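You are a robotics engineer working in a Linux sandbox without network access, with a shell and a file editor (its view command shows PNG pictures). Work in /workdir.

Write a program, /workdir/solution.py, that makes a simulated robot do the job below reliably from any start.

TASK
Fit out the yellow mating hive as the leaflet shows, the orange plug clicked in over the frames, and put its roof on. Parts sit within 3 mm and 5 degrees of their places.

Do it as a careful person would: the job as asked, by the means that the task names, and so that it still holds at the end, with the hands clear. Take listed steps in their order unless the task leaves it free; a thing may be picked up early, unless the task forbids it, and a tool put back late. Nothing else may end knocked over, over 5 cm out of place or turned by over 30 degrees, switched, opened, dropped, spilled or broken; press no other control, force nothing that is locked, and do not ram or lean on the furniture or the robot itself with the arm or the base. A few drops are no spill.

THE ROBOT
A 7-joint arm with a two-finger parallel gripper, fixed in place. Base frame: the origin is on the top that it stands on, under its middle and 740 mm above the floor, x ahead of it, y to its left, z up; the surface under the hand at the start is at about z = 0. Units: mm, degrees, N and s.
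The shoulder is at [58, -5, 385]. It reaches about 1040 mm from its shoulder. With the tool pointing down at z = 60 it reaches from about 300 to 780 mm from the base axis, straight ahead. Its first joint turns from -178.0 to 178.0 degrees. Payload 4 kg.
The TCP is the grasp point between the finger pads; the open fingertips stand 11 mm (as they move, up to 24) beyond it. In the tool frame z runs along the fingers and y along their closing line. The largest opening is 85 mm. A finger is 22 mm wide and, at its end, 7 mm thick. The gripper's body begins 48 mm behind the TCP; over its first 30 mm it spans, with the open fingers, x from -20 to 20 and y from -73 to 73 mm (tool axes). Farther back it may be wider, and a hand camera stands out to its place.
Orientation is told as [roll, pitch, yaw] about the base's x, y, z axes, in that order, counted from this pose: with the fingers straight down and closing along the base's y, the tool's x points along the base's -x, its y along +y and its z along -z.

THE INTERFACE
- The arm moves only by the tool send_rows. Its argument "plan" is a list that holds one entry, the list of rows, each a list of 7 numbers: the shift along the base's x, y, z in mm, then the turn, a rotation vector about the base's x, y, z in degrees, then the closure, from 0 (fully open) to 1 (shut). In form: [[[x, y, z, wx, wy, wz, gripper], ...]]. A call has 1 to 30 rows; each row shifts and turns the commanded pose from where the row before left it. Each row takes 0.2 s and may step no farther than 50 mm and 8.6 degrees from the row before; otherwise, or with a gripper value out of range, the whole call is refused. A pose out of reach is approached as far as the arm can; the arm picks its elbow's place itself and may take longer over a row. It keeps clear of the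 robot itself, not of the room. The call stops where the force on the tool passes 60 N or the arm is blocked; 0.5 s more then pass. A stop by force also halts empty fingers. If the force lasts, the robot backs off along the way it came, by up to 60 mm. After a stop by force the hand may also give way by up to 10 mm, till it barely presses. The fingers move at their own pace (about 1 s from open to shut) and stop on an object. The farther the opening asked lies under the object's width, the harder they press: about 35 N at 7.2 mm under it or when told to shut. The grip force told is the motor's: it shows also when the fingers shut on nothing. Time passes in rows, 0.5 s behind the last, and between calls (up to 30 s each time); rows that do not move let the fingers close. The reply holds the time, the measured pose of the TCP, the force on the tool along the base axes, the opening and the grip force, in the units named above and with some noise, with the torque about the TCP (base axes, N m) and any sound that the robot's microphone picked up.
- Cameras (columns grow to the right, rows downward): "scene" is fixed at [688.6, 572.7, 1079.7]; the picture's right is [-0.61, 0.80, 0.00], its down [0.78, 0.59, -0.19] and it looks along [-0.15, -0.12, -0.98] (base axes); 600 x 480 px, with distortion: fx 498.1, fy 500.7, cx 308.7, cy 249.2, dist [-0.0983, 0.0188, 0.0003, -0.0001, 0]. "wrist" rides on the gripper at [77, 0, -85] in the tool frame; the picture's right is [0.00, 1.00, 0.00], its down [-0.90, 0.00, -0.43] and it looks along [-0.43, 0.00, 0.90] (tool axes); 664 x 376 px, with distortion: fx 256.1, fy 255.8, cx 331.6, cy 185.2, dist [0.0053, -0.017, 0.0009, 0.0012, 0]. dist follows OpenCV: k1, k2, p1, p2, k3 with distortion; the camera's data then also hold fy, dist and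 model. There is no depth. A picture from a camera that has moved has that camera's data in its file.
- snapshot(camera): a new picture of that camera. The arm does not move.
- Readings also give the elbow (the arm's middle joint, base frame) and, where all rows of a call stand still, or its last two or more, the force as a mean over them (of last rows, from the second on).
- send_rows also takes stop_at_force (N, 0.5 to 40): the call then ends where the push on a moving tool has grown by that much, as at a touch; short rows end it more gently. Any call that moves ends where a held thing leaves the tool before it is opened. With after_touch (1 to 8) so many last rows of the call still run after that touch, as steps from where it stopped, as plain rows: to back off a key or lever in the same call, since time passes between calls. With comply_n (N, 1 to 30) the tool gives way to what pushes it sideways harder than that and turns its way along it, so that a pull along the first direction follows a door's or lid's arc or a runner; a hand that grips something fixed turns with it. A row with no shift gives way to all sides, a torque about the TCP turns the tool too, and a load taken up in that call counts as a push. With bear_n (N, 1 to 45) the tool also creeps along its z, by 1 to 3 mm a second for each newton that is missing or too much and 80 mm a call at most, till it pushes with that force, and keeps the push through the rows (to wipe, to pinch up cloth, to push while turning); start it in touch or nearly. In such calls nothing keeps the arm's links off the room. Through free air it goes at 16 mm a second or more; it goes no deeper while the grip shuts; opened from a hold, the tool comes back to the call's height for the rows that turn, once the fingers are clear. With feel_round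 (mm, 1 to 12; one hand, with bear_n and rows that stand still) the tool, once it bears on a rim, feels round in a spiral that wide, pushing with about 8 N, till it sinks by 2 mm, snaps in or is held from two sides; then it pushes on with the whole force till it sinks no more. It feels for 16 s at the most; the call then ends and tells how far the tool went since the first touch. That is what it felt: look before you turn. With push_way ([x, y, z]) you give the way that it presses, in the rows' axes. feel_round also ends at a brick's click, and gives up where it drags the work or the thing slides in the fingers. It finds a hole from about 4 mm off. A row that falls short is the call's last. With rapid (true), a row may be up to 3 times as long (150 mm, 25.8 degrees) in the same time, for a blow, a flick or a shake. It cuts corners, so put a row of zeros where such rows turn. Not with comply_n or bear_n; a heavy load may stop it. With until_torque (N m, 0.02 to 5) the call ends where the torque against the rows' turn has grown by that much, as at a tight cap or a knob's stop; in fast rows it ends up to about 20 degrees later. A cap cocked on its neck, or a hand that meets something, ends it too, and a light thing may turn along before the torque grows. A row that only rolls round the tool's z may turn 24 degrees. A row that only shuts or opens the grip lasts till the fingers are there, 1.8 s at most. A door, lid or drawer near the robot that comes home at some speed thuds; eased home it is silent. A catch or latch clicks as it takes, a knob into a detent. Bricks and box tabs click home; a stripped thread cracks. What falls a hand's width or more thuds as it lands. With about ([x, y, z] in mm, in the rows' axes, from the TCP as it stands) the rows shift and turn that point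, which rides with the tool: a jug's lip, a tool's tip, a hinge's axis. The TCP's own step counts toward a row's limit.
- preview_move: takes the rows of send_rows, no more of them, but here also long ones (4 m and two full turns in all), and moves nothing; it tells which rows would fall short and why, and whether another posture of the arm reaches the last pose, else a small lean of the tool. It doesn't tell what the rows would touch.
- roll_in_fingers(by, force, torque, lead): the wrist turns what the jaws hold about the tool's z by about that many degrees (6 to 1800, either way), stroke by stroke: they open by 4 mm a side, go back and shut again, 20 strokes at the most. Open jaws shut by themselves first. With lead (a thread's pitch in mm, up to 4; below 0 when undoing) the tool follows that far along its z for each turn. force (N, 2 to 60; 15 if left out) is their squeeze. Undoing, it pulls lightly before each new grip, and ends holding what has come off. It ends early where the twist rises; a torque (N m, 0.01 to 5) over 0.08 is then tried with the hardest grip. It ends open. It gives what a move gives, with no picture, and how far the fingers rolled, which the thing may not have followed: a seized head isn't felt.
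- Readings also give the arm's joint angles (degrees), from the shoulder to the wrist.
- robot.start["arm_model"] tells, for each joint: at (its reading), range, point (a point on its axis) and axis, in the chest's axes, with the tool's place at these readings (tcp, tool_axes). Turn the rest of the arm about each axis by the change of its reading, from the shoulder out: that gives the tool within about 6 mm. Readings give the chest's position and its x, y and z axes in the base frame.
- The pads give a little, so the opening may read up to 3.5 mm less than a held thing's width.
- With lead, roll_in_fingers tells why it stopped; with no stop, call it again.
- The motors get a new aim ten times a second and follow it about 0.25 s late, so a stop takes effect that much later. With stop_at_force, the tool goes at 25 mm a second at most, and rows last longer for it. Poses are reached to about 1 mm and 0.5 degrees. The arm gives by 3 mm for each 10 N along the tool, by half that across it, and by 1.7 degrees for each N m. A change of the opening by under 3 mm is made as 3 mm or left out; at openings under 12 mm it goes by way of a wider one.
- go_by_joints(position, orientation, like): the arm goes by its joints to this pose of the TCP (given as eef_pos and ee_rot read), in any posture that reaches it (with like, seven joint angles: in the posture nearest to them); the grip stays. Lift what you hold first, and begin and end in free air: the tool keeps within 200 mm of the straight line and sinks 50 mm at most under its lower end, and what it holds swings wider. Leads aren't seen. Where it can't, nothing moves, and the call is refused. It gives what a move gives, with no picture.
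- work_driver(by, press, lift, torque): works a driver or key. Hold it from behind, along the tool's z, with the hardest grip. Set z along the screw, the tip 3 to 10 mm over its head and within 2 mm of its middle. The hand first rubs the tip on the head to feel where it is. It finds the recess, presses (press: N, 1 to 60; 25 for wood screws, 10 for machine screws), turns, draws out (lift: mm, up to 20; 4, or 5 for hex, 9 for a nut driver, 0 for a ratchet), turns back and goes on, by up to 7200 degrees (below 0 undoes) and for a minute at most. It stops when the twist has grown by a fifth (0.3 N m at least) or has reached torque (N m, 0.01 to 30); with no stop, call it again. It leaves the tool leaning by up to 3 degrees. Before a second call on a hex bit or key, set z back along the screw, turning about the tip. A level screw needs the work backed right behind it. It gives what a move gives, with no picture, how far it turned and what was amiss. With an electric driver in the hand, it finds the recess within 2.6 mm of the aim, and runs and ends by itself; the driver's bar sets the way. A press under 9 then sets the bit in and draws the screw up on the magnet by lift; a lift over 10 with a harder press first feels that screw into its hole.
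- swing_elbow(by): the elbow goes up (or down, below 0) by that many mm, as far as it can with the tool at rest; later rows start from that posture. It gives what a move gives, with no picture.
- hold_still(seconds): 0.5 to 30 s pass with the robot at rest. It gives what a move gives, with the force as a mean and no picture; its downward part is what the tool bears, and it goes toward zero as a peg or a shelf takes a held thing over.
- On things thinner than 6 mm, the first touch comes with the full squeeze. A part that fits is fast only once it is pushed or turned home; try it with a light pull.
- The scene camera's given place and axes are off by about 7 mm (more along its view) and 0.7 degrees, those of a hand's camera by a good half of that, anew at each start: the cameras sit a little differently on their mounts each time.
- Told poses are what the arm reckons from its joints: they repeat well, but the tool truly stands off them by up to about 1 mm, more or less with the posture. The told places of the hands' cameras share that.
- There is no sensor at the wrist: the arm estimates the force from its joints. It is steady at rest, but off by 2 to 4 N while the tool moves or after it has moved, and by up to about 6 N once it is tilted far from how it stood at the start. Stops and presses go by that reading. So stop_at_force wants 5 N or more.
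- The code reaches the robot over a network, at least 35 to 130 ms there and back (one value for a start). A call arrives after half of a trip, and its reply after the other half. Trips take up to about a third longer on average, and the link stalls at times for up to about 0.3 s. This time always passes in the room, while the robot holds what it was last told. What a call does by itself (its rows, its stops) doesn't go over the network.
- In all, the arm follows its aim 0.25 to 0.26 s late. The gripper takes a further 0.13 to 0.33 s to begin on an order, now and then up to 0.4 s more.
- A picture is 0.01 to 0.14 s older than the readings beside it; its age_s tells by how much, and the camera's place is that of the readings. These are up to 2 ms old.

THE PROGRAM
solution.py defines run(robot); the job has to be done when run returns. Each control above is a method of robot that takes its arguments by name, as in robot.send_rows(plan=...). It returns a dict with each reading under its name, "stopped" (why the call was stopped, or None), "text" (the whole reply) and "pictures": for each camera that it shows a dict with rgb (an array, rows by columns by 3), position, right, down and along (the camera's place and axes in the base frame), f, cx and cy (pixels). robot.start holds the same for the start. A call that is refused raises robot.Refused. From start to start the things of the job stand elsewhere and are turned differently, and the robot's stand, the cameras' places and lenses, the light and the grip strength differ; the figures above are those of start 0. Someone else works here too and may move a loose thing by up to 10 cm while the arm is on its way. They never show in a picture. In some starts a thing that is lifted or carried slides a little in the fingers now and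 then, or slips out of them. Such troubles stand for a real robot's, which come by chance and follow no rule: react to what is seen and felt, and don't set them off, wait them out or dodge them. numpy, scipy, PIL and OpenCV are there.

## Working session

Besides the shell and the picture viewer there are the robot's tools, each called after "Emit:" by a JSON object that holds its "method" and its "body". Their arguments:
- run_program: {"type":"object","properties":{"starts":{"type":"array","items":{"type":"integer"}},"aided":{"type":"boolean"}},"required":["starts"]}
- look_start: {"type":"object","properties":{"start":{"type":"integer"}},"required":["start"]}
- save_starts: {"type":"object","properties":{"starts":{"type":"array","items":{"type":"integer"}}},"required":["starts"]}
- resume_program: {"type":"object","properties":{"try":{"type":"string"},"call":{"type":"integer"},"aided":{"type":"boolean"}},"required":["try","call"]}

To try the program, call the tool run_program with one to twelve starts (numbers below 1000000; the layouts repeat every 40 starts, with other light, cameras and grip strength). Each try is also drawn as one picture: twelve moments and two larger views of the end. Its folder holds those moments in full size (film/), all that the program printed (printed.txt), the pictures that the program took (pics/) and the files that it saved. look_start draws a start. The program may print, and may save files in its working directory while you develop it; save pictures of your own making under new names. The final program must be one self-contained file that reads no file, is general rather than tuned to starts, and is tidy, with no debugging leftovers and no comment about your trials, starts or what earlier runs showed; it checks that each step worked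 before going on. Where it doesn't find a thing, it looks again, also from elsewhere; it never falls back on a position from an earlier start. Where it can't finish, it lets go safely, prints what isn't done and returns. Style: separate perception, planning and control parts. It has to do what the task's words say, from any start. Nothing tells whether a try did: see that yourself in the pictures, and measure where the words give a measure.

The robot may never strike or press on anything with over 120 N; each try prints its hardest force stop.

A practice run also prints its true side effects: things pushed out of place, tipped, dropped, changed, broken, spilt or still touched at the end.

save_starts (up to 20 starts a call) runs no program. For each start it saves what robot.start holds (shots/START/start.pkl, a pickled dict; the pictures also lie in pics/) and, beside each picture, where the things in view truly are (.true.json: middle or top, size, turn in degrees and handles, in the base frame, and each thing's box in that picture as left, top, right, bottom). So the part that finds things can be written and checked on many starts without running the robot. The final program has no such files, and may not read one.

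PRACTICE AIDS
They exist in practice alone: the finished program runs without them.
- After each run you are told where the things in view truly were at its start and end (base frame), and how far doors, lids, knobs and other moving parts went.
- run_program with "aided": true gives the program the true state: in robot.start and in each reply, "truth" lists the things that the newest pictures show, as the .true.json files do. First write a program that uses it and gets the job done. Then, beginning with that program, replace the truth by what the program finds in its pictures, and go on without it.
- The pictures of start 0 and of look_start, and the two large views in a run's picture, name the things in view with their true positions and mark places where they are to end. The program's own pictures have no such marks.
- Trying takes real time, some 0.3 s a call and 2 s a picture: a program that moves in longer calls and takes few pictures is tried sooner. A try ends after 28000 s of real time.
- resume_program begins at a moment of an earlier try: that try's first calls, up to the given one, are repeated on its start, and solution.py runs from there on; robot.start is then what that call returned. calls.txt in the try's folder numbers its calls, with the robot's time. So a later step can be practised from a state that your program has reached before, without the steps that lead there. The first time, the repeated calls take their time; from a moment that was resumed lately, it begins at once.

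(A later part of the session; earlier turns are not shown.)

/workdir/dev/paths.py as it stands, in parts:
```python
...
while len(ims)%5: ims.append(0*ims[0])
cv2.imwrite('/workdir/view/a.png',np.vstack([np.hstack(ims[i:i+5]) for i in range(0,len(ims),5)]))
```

View /workdir/runs/036_start99/film.png

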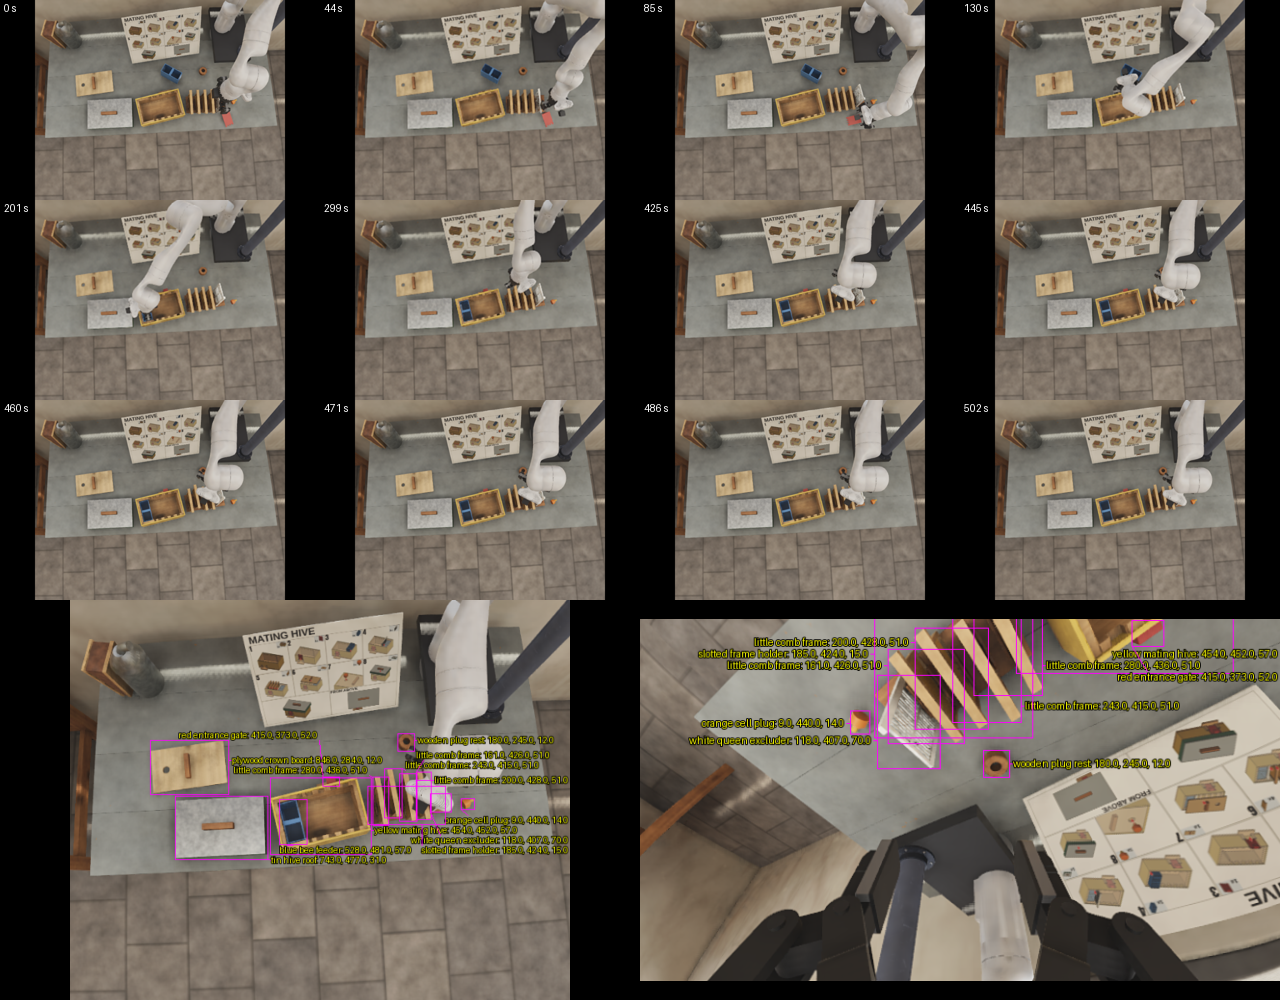

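```bash
cd /workdir/runs/036_start99; ls . film; ls pics | wc -l; sed -n '95,300p' calls.txt | cut -c1-200 | head -220
```

```text
.:
calls.txt
film
film.png
pics
printed.txt
solution.py

film:
00_0s.png
01_44s.png
02_85s.png
03_130s.png
04_201s.png
05_299s.png
06_425s.png
07_445s.png
08_460s.png
09_471s.png
10_486s.png
11_502s.png
120
95 155.0 s send_rows
96 155.0 s snapshot
97 159.5 s send_rows
98 164.1 s send_rows
99 165.0 s send_rows
100 165.0 s snapshot
101 166.4 s send_rows
102 167.2 s send_rows
103 168.0 s send_rows
104 170.2 s send_rows
105 171.2 s send_rows
106 172.0 s send_rows
107 172.8 s send_rows
108 174.4 s send_rows
109 176.6 s send_rows
110 178.1 s send_rows
111 181.9 s send_rows
112 182.8 s send_rows
113 183.6 s send_rows
114 184.4 s send_rows
115 185.2 s send_rows
116 186.0 s send_rows
117 186.1 s snapshot
118 187.9 s send_rows
119 188.7 s send_rows
120 189.4 s send_rows
121 191.5 s send_rows
122 192.3 s send_rows
123 192.4 s snapshot
124 194.2 s send_rows
125 195.0 s send_rows
126 195.8 s send_rows
127 200.6 s send_rows
128 204.5 s send_rows
129 205.3 s send_rows
130 205.4 s snapshot
131 209.5 s send_rows
132 211.9 s send_rows
133 212.7 s send_rows
134 212.7 s snapshot
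135 213.8 s send_rows
136 213.8 s snapshot
137 218.1 s send_rows
138 218.9 s send_rows
139 219.0 s snapshot
140 225.5 s send_rows
141 226.2 s send_rows
142 226.3 s snapshot
143 230.9 s send_rows
144 231.7 s send_rows
145 231.8 s snapshot
146 236.6 s send_rows
147 237.3 s send_rows
148 237.4 s snapshot
149 268.2 s send_rows
150 268.3 s snapshot
151 282.2 s send_rows
152 284.2 s send_rows
153 285.0 s send_rows
154 286.2 s send_rows
155 287.0 s send_rows
156 287.7 s send_rows
157 288.9 s send_rows
158 289.7 s send_rows
159 290.5 s send_rows
160 293.8 s send_rows
161 297.4 s send_rows
162 299.4 s send_rows
163 300.1 s send_rows
164 301.9 s send_rows
165 302.7 s send_rows
166 302.8 s snapshot
167 305.9 s send_rows
168 306.7 s send_rows
169 307.5 s send_rows
170 307.6 s snapshot
171 313.3 s send_rows
172 314.1 s send_rows
173 314.2 s snapshot
174 319.2 s send_rows
175 320.0 s send_rows
176 320.8 s send_rows
177 320.9 s snapshot
178 357.5 s send_rows
179 360.7 s send_rows
180 361.5 s send_rows
181 361.6 s snapshot
182 396.0 s send_rows
183 396.8 s send_rows
184 397.6 s send_rows
185 397.6 s snapshot
186 409.7 s send_rows
187 410.5 s send_rows
188 410.6 s snapshot
189 412.1 s send_rows
190 412.1 s snapshot
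191 417.7 s send_rows
192 418.5 s send_rows
193 419.3 s send_rows
194 420.1 s send_rows
195 420.1 s snapshot
196 422.1 s send_rows
197 422.9 s send_rows
198 423.7 s send_rows
199 424.4 s send_rows
200 424.5 s snapshot
201 426.4 s send_rows
202 427.2 s send_rows
203 428.0 s send_rows
204 428.8 s send_rows
205 428.9 s snapshot
206 430.8 s send_rows
207 431.6 s send_rows
208 432.4 s send_rows
209 433.2 s send_rows
210 433.3 s snapshot
211 434.6 s send_rows
212 435.3 s send_rows
213 436.1 s send_rows
214 436.9 s send_rows
215 437.0 s snapshot
216 438.3 s send_rows
217 439.2 s send_rows
218 440.0 s send_rows
219 440.8 s send_rows
220 440.9 s snapshot
221 442.2 s send_rows
222 442.9 s send_rows
223 443.7 s send_rows
224 444.5 s send_rows
225 444.6 s snapshot
226 445.9 s send_rows
227 446.7 s send_rows
228 447.5 s send_rows
229 448.3 s send_rows
230 448.3 s snapshot
231 449.6 s send_rows
232 450.4 s send_rows
233 451.2 s send_rows
234 452.0 s send_rows
235 452.1 s snapshot
236 453.4 s send_rows
237 454.2 s send_rows
238 455.1 s send_rows
239 455.9 s send_rows
240 455.9 s snapshot
241 457.2 s send_rows
242 458.0 s send_rows
243 458.8 s send_rows
244 459.6 s send_rows
245 459.7 s snapshot
246 461.0 s send_rows
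247 461.8 s send_rows
248 462.6 s send_rows
249 463.4 s send_rows
250 463.4 s snapshot
251 464.7 s send_rows
252 465.5 s send_rows
253 466.3 s send_rows
254 467.1 s send_rows
255 467.2 s snapshot
256 468.5 s send_rows
257 469.3 s send_rows
258 470.1 s send_rows
259 470.9 s send_rows
260 471.0 s snapshot
261 472.3 s send_rows
262 473.1 s send_rows
263 473.9 s send_rows
264 474.7 s send_rows
265 474.8 s snapshot
266 476.1 s send_rows
267 476.9 s send_rows
268 477.7 s send_rows
269 477.8 s snapshot
270 479.7 s send_rows
271 480.5 s send_rows
272 481.3 s send_rows
273 482.1 s send_rows
274 482.2 s snapshot
275 484.0 s send_rows
276 484.8 s send_rows
277 485.6 s send_rows
278 486.4 s send_rows
279 486.5 s snapshot
280 487.8 s send_rows
281 488.6 s send_rows
282 489.6 s send_rows
283 490.4 s send_rows
284 490.4 s snapshot
285 491.9 s send_rows
286 492.7 s send_rows
287 493.5 s send_rows
288 494.2 s send_rows
289 494.3 s snapshot
290 495.7 s send_rows
291 496.5 s send_rows
292 497.3 s send_rows
293 498.1 s send_rows
294 498.2 s snapshot
295 499.5 s send_rows
296 500.3 s send_rows
297 501.1 s send_rows
298 501.9 s send_rows
```

```bash
cd /workdir/runs/036_start99; ls pics | grep png | tr '\n' ' '; python - <<'E'
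import cv2,glob,numpy as np
fs=sorted(glob.glob('pics/*.png'))
print(len(fs))
sel=fs[17:37]
ims=[]
for f in sel:
    im=cv2.imread(f); im=cv2.resize(im,(400,int(400*im.shape[0]/im.shape[1])))
    c=np.zeros((240,400,3),np.uint8); h=min(240,im.shape[0]); o=(im.shape[0]-h)//2; c[:h]=im[o:o+h]
    cv2.putText(c,f[5:-4],(4,14),0,0.5,(0,255,255),1); ims.append(c)
while len(ims)%4: ims.append(ims[0]*0)
cv2.imwrite('/workdir/view/a.png',np.vstack([np.hstack(ims[i:i+4]) for i in range(0,len(ims),4)]))
E
```

```text
000_scene.png 000_wrist.png 002_scene.png 006_wrist.png 010_wrist.png 013_wrist.png 016_scene.png 018_scene.png 022_wrist.png 031_wrist.png 049_wrist.png 060_scene.png 063_wrist.png 069_wrist.png 091_wrist.png 098_wrist.png 106_wrist.png 110_wrist.png 112_scene.png 116_wrist.png 121_wrist.png 140_wrist.png 147_wrist.png 155_wrist.png 160_wrist.png 162_scene.png 165_wrist.png 169_wrist.png 172_wrist.png 176_wrist.png 179_scene.png 197_scene.png 201_wrist.png 204_wrist.png 209_wrist.png 214_wrist.png 219_wrist.png 222_scene.png 224_scene.png 229_scene.png 234_scene.png 239_scene.png 244_scene.png 249_scene.png 254_scene.png 259_scene.png 264_scene.png 269_scene.png 274_scene.png 279_scene.png 284_scene.png 289_scene.png 294_scene.png 299_scene.png 303_scene.png 308_scene.png 313_scene.png 318_scene.png 323_scene.png 328_scene.png 60
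```

```bash
cd /workdir; cat > dev/pm.py <<'E'
# pm.py <try> from to [cols] [width]: montage of a try's own pictures
import cv2,glob,sys,numpy as np
d,a,b=sys.argv[1],int(sys.argv[2]),int(sys.argv[3]); cols=int(sys.argv[4]) if len(sys.argv)>4 else 4; W=int(sys.argv[5]) if len(sys.argv)>5 else 400
fs=[f for f in sorted(glob.glob(f'/workdir/runs/{d}/pics/*.png')) if a<=int(f.split('/')[-1][:3])<=b]
H=int(W*0.57); ims=[]
for f in fs:
    im=cv2.imread(f); im=cv2.resize(im,(W,int(W*im.shape[0]/im.shape[1])),interpolation=cv2.INTER_AREA)
    c=np.zeros((H,W,3),np.uint8); h=min(H,im.shape[0]); c[:h]=im[:h]
    cv2.putText(c,f.split('/')[-1][:-4],(4,14),0,0.5,(0,255,255),1); ims.append(c)
while len(ims)%cols: ims.append(ims[0]*0)
cv2.imwrite('/workdir/view/a.png',np.vstack([np.hstack(ims[i:i+cols]) for i in range(0,len(ims),cols)])); print(len(fs))
E
python dev/pm.py 036_start99 160 224 3 500
```

```text
15
```

View /workdir/view/a.png

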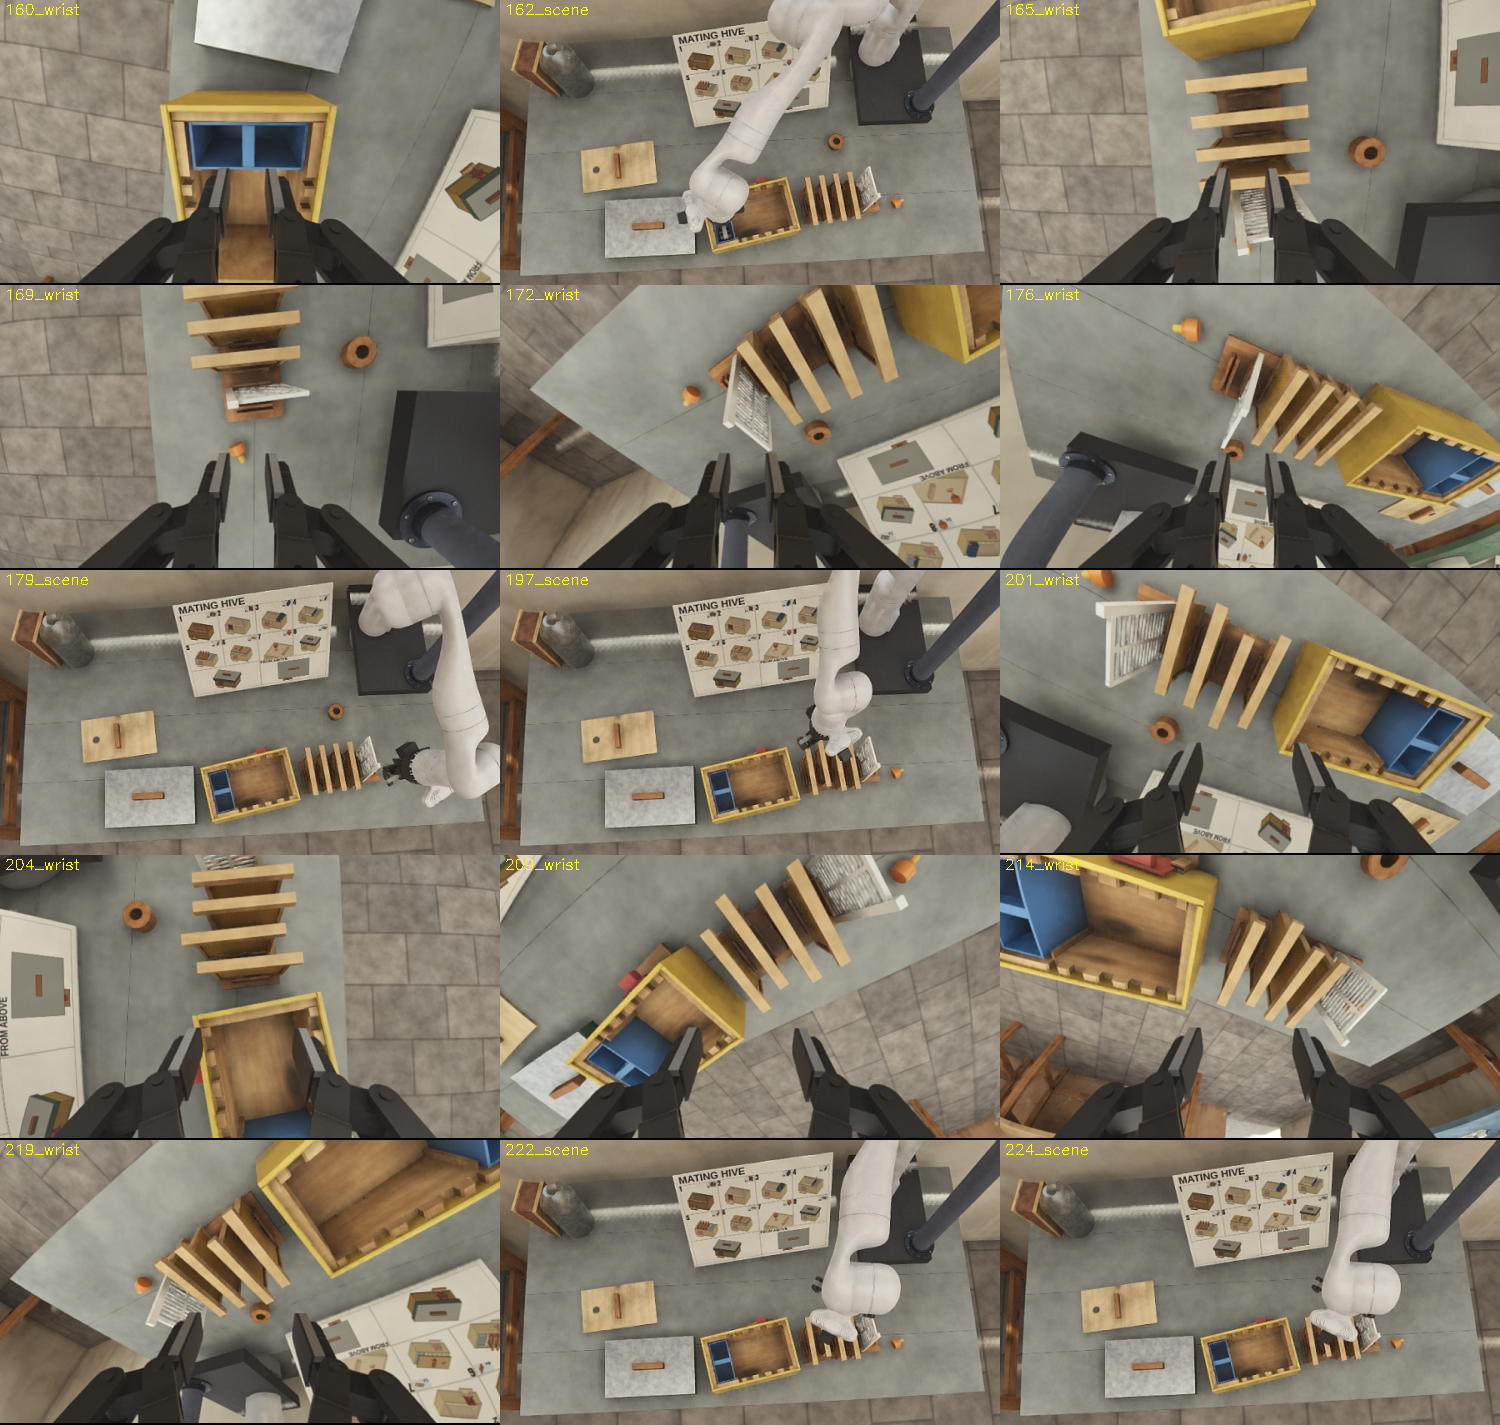

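```bash
cd /workdir; python dev/pm.py 036_start99 16 112 3 500; sed -n '15,75p' runs/036_start99/calls.txt | tr '\n' ';'
```

```text
13
15 30.2 s snapshot;16 35.5 s send_rows;17 36.4 s send_rows;18 36.4 s snapshot;19 43.5 s send_rows;20 47.4 s send_rows;21 50.7 s go_by_joints;22 53.1 s send_rows;23 53.9 s send_rows;24 54.7 s send_rows;25 54.8 s snapshot;26 56.0 s send_rows;27 56.8 s send_rows;28 59.0 s send_rows;29 59.9 s send_rows;30 60.6 s send_rows;31 61.5 s send_rows;32 63.4 s send_rows;33 65.6 s send_rows;34 67.1 s send_rows;35 70.7 s send_rows;36 72.3 s send_rows;37 73.0 s send_rows;38 73.8 s send_rows;39 73.9 s snapshot;40 75.2 s send_rows;41 76.0 s send_rows;42 76.8 s send_rows;43 78.8 s send_rows;44 80.5 s send_rows;45 82.0 s send_rows;46 83.9 s send_rows;47 84.7 s send_rows;48 84.8 s snapshot;49 87.9 s send_rows;50 88.7 s send_rows;51 88.8 s snapshot;52 93.5 s send_rows;53 99.6 s send_rows;54 100.4 s send_rows;55 100.5 s snapshot;56 104.3 s send_rows;57 105.1 s send_rows;58 106.1 s send_rows;59 108.3 s send_rows;60 109.0 s send_rows;61 109.8 s send_rows;62 110.6 s send_rows;63 112.5 s send_rows;64 114.7 s send_rows;65 116.4 s send_rows;66 123.0 s send_rows;67 126.3 s send_rows;68 127.3 s send_rows;69 128.1 s send_rows;70 128.9 s send_rows;71 129.7 s send_rows;72 130.5 s send_rows;73 130.6 s snapshot;74 131.9 s send_rows;75 132.7 s send_rows;
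```

View /workdir/view/a.png

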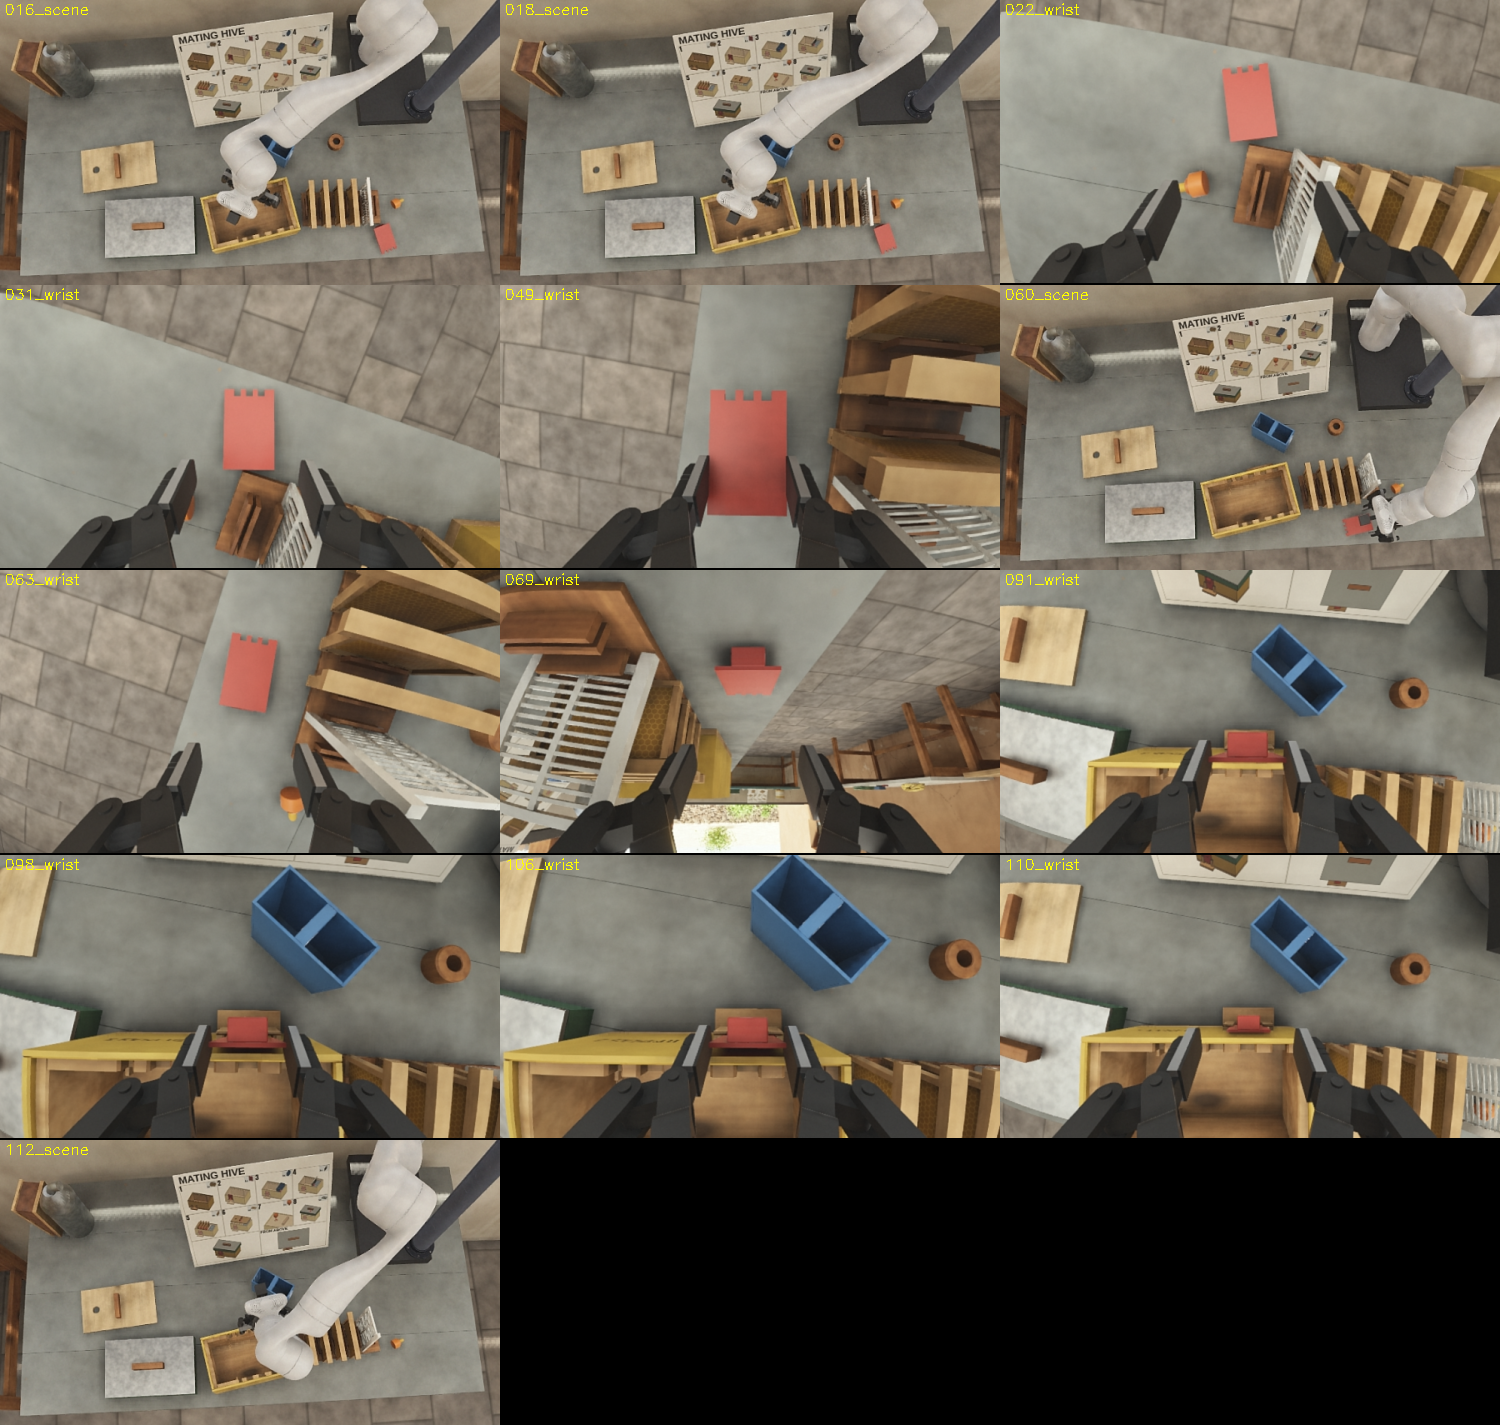

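```bash
cd /workdir/dev; cat p5_planning.py | head -330
```

```text
# =============================================================================
# Planning: the arm's kinematics, clearances, routes and grips
# =============================================================================

class Kinematics:
    """The arm as a chain of turning joints, stored for the upright posture in which all joints read zero."""

    def __init__(self, model, chest):
        self.low, self.high = np.array(model["range"], float).T
        self.points, self.axes = np.array(model["point"]) + chest, unit(np.array(model["axis"], float))
        self.tool = shift(*(np.array(model["tcp"]) + chest))
        self.tool[:3, :3] = Rotation.from_matrix(np.transpose(model["tool_axes"])).as_matrix()
        self.tool, self.points, self.axes = (a[0] for a in self.forward(-np.array([model["at"]])))
        self.shoulder = np.r_[self.points[0, :2], self.points[1, 2]]
        self.upper, self.fore, self.hand = np.diff([*self.points[[1, 3, 5], 2], self.tool[2, 3]])
        self.reach = self.upper + self.fore - 7

    def forward(self, postures):
        """Tool poses, and the points and axes of the joints, for an array of postures."""
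        angle = np.radians(postures)[:, :, None, None]
        frame, points, axes = np.tile(np.eye(4), (len(postures), 1, 1)), [], []
        for i, (point, axis) in enumerate(zip(self.points, self.axes)):
            points.append(frame[:, :3, :3] @ point + frame[:, :3, 3])
            axes.append(frame[:, :3, :3] @ axis)
            cross = np.cross(np.eye(3), axis)
            joint = np.eye(3) + np.sin(angle[:, i]) * cross + (1 - np.cos(angle[:, i])) * cross @ cross
            frame[:, :3, :3] = frame[:, :3, :3] @ joint
            frame[:, :3, 3] = points[-1] - frame[:, :3, :3] @ point
        return frame @ self.tool, np.stack(points, 1), np.stack(axes, 1)

    def approach(self, postures, pose, rounds):
        """The postures after least joint motion towards a tool pose, and whether they got there."""
        for _ in range(rounds):
            tool, points, axes = self.forward(postures)
            jacobian = np.concatenate([np.cross(axes, tool[:, None, :3, 3] - points) / 300, axes], 2)
            twist = np.cross(tool[:, :3, :3], pose[:3, :3], axisa=1, axisb=0).sum(1) / 2
            error = np.hstack([(pose[:3, 3] - tool[:, :3, 3]) / 300, twist])[..., None]
            step = jacobian @ np.linalg.solve(jacobian.transpose(0, 2, 1) @ jacobian + 1e-4 * np.eye(6), error)
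            postures = postures + np.degrees(step[..., 0])
        return postures, np.linalg.norm(error, axis=(1, 2)) < 0.01

    def wrist(self, pose):
        return pose[..., :3, 3] - self.hand * pose[..., :3, 2] - self.shoulder

    def slack(self, pose):
        """How far the wrist is inside the shell in which it works well."""
        wrist = self.wrist(pose)
        span = np.linalg.norm(wrist, axis=-1)
        return np.min([self.reach - span, span - 260, np.linalg.norm(wrist[..., :2], axis=-1) - 150], 0)

    def postures(self, pose):
        """Postures with the elbow more or less up that reach a tool pose."""
        if self.slack(pose) < 0:
            return np.zeros((0, 7))
        wrist = self.wrist(pose)
        span, way = np.linalg.norm(wrist), unit(wrist)
        up, swing = unit(UP - way[2] * way), np.radians(np.arange(-60, 61, 15))[:, None]
        cosine = (self.upper ** 2 + span ** 2 - self.fore ** 2) / (2 * self.upper * span)
        upper = cosine * way + np.sqrt(1 - cosine ** 2) * (np.cos(swing) * up + np.sin(swing) * np.cross(way, up))
        fore = (wrist - self.upper * upper) / self.fore
        hinge = unit(np.cross(upper, fore))
        upper_axes, fore_axes = (np.stack([np.cross(hinge, link), hinge, link], 2) for link in (upper, fore))
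        with warnings.catch_warnings():
            warnings.simplefilter("ignore")
            first = Rotation.from_matrix(upper_axes).as_euler("ZYZ", degrees=True) * (1, 1, -1)
            bend = fore_axes.transpose(0, 2, 1) @ pose[:3, :3] @ self.tool[:3, :3].T
            last = Rotation.from_matrix(bend).as_euler("ZYZ", degrees=True) * (-1, 1, -1)
        elbow = np.degrees(np.arccos(np.sum(upper * fore, 1)))[:, None]
        postures = np.vstack([np.hstack([first, elbow, c]) for c in (last, last * (1, -1, 1) + (180, 0, 180))])
        postures, reached = self.approach(postures, pose, 4)
        postures = (postures + 180) % 360 - 180
        return postures[reached & (self.margin(postures) > 0)]

    def margin(self, postures):
        """Degrees to spare before a joint comes too near its limit."""
        return np.minimum(postures - self.low, self.high - postures).min(-1) - 5

    def follow(self, postures, poses):
        """How postures change along a path of tool poses, as (paths, sound); the arm moves its joints least."""
        paths, sound = [postures], np.ones(len(postures), bool)
        for pose in poses:
            postures, reached = self.approach(postures, pose, 3)
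            allowed = np.minimum(self.margin(paths[0]) - 0.5, 0)
            sound &= reached & (self.margin(postures) > allowed) & (np.abs(postures - paths[-1]).max(1) < 25)
            paths.append(postures)
            if not sound.any():
                break
        return np.stack(paths, 1), sound

    def strain(self, paths):
        """A cost for paths of postures that come near limits or swing the elbow far aside."""
        return (np.maximum(25 - self.margin(paths), 0) ** 2 / 150 + (paths[..., 2] / 60) ** 2).max(-1)

    def links(self, postures):
        """Points along the middle of the arm, from the upper arm to the hand."""
        tool, points, _ = self.forward(postures)
        knots = [(points[:, 1] + points[:, 3]) / 2, points[:, 3], points[:, 5], tool[:, :3, 3] - 190 * tool[:, :3, 2]]
        return np.vstack([a + (b - a) * part for a, b in zip(knots, knots[1:]) for part in np.linspace(0, 1, 7)])

    def bodies(self, posture):
        """The links as rods."""
        tool, points, _ = (a[0] for a in self.forward(np.array([posture])))
        knots, result = [points[1], points[3], points[5], tool[:3, 3] - 150 * tool[:3, 2]], []
        for a, b in zip(knots, knots[1:]):
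            way = unit(b - a)
            pose = shift(*a) @ turn(*unit(np.cross(UP, way)) * np.degrees(np.arccos(way[2])))
            result.append((Shape(rods=[(0, 0, 52, -45, np.linalg.norm(b - a) + 20, ROBOT)]), pose))
        return result


def hand_clearance(tool, opening, bodies, enough=8.0):
    """The clearance of the hand; the palm, which is known less well, needs 4 mm more than the fingers."""
    fingers = clearance(carry(tool, finger_shape(round(opening)).skin(4)), bodies, enough)
    if fingers < 0:
        return fingers
    return min(fingers, clearance(carry(tool, palm_shape(round(opening)).skin(12)), bodies, enough + 4) - 4)


# The middle of a load passes `bow` off the straight line, and has done its turning after this share of the way.
Course = collections.namedtuple("Course", "bow turned")
MILESTONES = np.linspace(0, 1, 17)


def parabola(start, end, bow):
    return start + np.outer(MILESTONES, end - start) + np.outer(4 * MILESTONES * (1 - MILESTONES), bow)


class Router:
    """Finds ways for the hand, and for what it holds, among the things."""

    def __init__(self, kinematics, bodies, opening, load=None):
        self.arm, self.bodies = kinematics, bodies
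        parts = [finger_shape(round(opening)).skin(12), palm_shape(round(opening)).skin(25)]
        self.points = np.vstack(parts + ([] if load is None else [carry(load[1], load[0].skin(15))]))
        self.middle = None if load is None else carry(load[1], load[0].centre)

    def free(self, poses, enough=25.0):
        return min(clearance(carry(pose, self.points), self.bodies, enough) for pose in poses)

    def arm_room(self, path):
        """The clearance of the arm's links in these postures, beyond what they need."""
        return clearance(self.arm.links(path), [body for body in self.bodies if body[0] is not STAND], 70.0) - 62

    def aloft(self, pose, level):
        """The pose raised till hand and load are above a level, and drawn back within easy reach."""
        lift = max(level - carry(pose, self.points)[:, 2].min(), 0)
        wrist = self.arm.wrist(raised(pose, lift))
        radius = np.hypot(*wrist[:2])
        limit = np.sqrt(max(min(self.arm.reach, np.linalg.norm(self.arm.wrist(pose)) + 25) ** 2 - wrist[2] ** 2, 9e4))
        return shift(*(wrist[:2] * (min(radius, limit) / radius - 1)), lift) @ pose

    @staticmethod
    def turning(a, b, extra_turn):
        """The turn from one pose to another, as an angle about the vertical and a lean that comes before it."""
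        z, w = Rotation.from_matrix(b[:3, :3] @ a[:3, :3].T).as_quat()[2:]
        spin = (np.degrees(2 * np.arctan2(z, w)) + 180) % 360 - 180
        spin -= 360 * np.sign(spin) * extra_turn
        return spin, rotvec(turn(z=-spin) @ b @ inverse(a))

    def sweep(self, a, b, spin, lean):
        """Poses from a to b with the wrist circling the shoulder."""
        start, end = (np.array([np.hypot(*self.arm.wrist(pose)[:2]), heading(self.arm.wrist(pose)), pose[2, 3]])
                      for pose in (a, b))
        way = end - start
        angle = np.hypot(spin, np.linalg.norm(lean))
        count = int(max((np.hypot(way[0], way[2]) + 10 * abs(way[1]) + 3 * np.linalg.norm(lean)) / 42, angle / 7.5)) + 1
        poses = [a]
        for part in np.arange(1, count + 1) / count:
            radius, bearing, height = start + way * part
            pose = turn(z=spin * part) @ turn(*lean * part) @ a
            pose[:3, 3] = self.arm.shoulder + carry(turn(z=bearing), (radius, 0, 0)) + self.arm.hand * pose[:3, 2]
            pose[2, 3] = height
            poses.append(pose)
        return through(poses, 47.0)

    def glide(self, a, b, spin, lean, course):
        """Poses from a to b with the load on a course."""
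        points = parabola(carry(a, self.middle), carry(b, self.middle), course.bow)
        poses = [turn(z=spin * part) @ turn(*lean * part) @ a for part in np.minimum(MILESTONES / course.turned, 1)]
        return through([shift(*point - carry(pose, self.middle)) @ pose for point, pose in zip(points, poses)], 47.0)

    def ways(self, start, end, course):
        """Free ways between two poses, the shortest first; each is a list of legs."""
        ends = [self.free([start]), self.free([end])]
        for level, extra_turn in itertools.product((0, 137, 175, 230, 310), (0, 1)):
            a, b = self.aloft(start, level), self.aloft(end, level)
            turning = self.turning(a, b, extra_turn)
            across = self.sweep(a, b, *turning) if course is None else self.glide(a, b, *turning, course)
            legs = [line(start, a), across, line(b, end)]
            if self.free(across) > (20 if apart(a, b)[0] > 100 else min(20, min(ends) - 2)) \
                    and all(self.free(leg) > min(15, room - 2) for leg, room in zip(legs[::2], ends)):
                yield legs

    def route(self, postures, start, end, onward=(), course=None):
        """The best (strain, legs, first posture) by which one of the postures gets to `end` and on from there."""
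        options = []
        for legs in itertools.islice(self.ways(start, end, course), 6 if course is None else 3):
            poses = sum(legs, []) + through([end, *onward])
            paths, sound = self.arm.follow(postures, poses)
            for path in sorted(paths[sound], key=self.arm.strain)[:3]:
                if self.arm_room(path) > min(self.arm_room(path[:1]) - 3, 0):
                    options.append((self.arm.strain(path) + len(poses) / 40, legs, path[0]))
                    break
            if options and options[-1][0] < 2.5:
                break
        return min(options, key=lambda option: option[0], default=None)

    def hub(self, pose):
        """A pose high over the bench, near the given one, at which the arm may change its posture."""
        pose = self.aloft(pose, 340)
        wrist = self.arm.wrist(pose)
        radius = np.hypot(*wrist[:2])
        return shift(*(wrist[:2] * (np.clip(radius, 400, 520) / radius - 1))) @ pose

    def plain(self, first, last):
        """Whether turning all joints evenly from one posture to another keeps the tool near its line, and free."""
        path = np.linspace(first, last, 20)
        poses = self.arm.forward(path)[0]
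        points = poses[:, :3, 3]
        stray = cdist(points, np.linspace(points[0], points[-1], 20)).min(1).max()
        sinking = points[[0, -1], 2].min() - points[:, 2].min()
        return stray < 180 and sinking < 40 and self.arm.margin(last) > 0 \
            and self.arm_room(path) > min(self.arm_room(path[:1]) - 3, 0) \
            and self.free(poses) > min(self.free(poses[:1]) - 3, 20)

    def stations(self, first, last):
        """Postures after `first`, up to `last`, with plain turns of the joints between them; or None."""
        for count, in_line in ((2, False), (3, True), (5, True), (4, False), (6, False)):
            postures = list(np.linspace(first, last, count))
            if in_line:
                poses = self.arm.forward(np.array(postures))[0]
                poses[:, :3, 3] = np.linspace(poses[0, :3, 3], poses[-1, :3, 3], count)
                postures = [self.arm.approach(posture[None], pose, 6)[0][0] for posture, pose in zip(postures, poses)]
            if all(map(self.plain, postures, postures[1:])):
                return postures[1:]
        return None

    def swings(self, posture, hubs, end, onward):
        """Changes of posture after which the arm gets to `end`, as (stations, route from the last of them)."""
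        for hub in hubs:
            postures = [other for other in self.arm.postures(hub) if self.arm_room(other[None]) > 5]
            while postures and (route := self.route(np.array(postures), hub, end, onward)):
                stations = self.stations(posture, route[2])
                if stations:
                    yield stations, route
                postures = [other for other in postures if np.abs(other - route[2]).max() > 20]


class Grip:
    """A way to hold a thing: the tool's pose in the thing's frame, before and after the fingers close."""

    PAD = np.stack(np.meshgrid(np.arange(-10, 11, 2.0), [0.0], -np.arange(1, 36, 2.0)), -1).reshape(-1, 3)

    def __init__(self, shape, tip, width, twist):
        self.width, self.twist, self.tool = width, twist, tip @ shift(z=-fingertip(width))
        touching = np.ones(len(self.PAD), bool)
        for side in (-1, 1):
            inner, outer = (carry(tip, self.PAD + (0, side * (width / 2 + offset), 0)) for offset in (-0.5, 1.0))
            touching &= (shape.distance(inner) < 0) & (shape.distance(outer) > 0)
        self.pinch = carry(tip, self.PAD[touching].mean(0) if touching.any() else np.zeros(3))
        self.cost, self.hold = np.inf, -self.PAD[touching, 2].min(initial=0)
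        if touching.sum() > 3:  # small pads and a shallow hold are poor
            self.cost = 7 / np.sqrt(touching.sum()) + max(14 - self.hold, 0) / 7 + abs(twist) / 8
        self.before = turned_about(self.tool, self.pinch, z=twist)
        self.lever = shape.centre - self.pinch

    def poorness(self, *poses):
        """A cost for small pads and for the torque of the thing's weight about the closing line in these poses."""
        return self.cost + max(abs(np.cross(self.lever, pose[2, :3]) @ self.tool[:3, 1]) for pose in poses) / 15

    def suits(self, rest):
        """Whether the hand comes from above, and clears the table, while the thing rests on it in this pose."""
        tool = rest @ self.tool
        return tool[2, 2] < -0.3 and hand_clearance(tool, self.width + 5, []) >= 0.8


@functools.lru_cache(None)
def grips_at(shape, handle, levels):
    """All grips on a handle in which the hand touches the shape with its pads alone.

    Each of the `levels` is the row of a resting pose that gives heights over the table; it adds the depth of
    grip at which the fingertips just clear the table then.
    """
    grips, aside = [], shift(z=1000)
    frame = shift(*handle.point) @ {"x": turn(z=90), "y": turn(), "z": turn(x=90)}[handle.closing] @ TOOL_DOWN
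    fingers = finger_shape(round(handle.width + 5)).skin(40) - (0, 0, fingertip(handle.width))
    for slide, tilt, side in itertools.product(handle.slides, handle.tilts, (0, 180)):
        line_up = frame @ shift(x=slide) @ turn(y=tilt) @ turn(z=side)
        deepest = [(1.6 - (fingers @ row[:3]).min() - row[3]) / row[2] for row in levels @ line_up if row[2] < -0.3]
        for bite in {12, 8, 5, 2, -1, -4} | {round(bite, 1) for bite in deepest if -7 < bite < 8}:
            tip = line_up @ shift(z=bite)
            grip = Grip(shape, tip, handle.width, 0)
            if grip.cost < np.inf and hand_clearance(aside @ grip.tool, grip.width + 4, [(shape, aside)], 2.0) > 1.2:
                grips += [Grip(shape, tip, handle.width, twist) if twist else grip for twist in handle.twists]
    return grips


def grips_of(thing, handles, hold=0):
    """The grips on these handles in which the thing reaches at least `hold` mm up the pads."""
    levels = tuple(tuple(rest[2]) for rest in thing.attitudes)
    return [grip for handle in handles for grip in grips_at(thing.shape, handle, levels) if grip.hold >= hold]


class Choice:
    """Grips for one end of a move; `rate` gives a grip's cost there, which is endless if it cannot be used."""

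    def __init__(self, grips, pose, rate):
        self.grips, self.rate = sorted(grips, key=lambda grip: grip.poorness(pose)), functools.lru_cache(None)(rate)

    def spread(self, rest):
        """For each turn of the hand the best usable grip that suits a rest, as {grip: cost}."""
        found = {}
        for grip in self.grips:
            kind = tuple(np.round(grip.before[:3, :3], 2).flat)
            if kind not in found and grip.suits(rest) and self.rate(grip) < np.inf:
                found[kind] = grip
        return {grip: grip.cost + self.rate(grip) for grip in found.values()}


HOVER = 70.0
SLANTS = [carry(turn(z=yaw), (1, 0, 1)) for yaw in range(0, 360, 45)]

# A held thing is brought to `entry` mm over its place, and measured again `low` mm over it.
# `local` is the pose in the frame of the thing that takes it, if that is not the table.
Place = collections.namedtuple("Place", "pose entry low cost local", defaults=[30.0, 8.0, 0.0, None])
# The hand comes and goes with this opening along `way`, a vector that rises by 1.
Room = collections.namedtuple("Room", "cost opening way")
Plan = collections.namedtuple("Plan", "cost grip start place taking leaving onward")
# The shut fingertips go from one tool pose to another, bearing on a thing or pushing it.
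```

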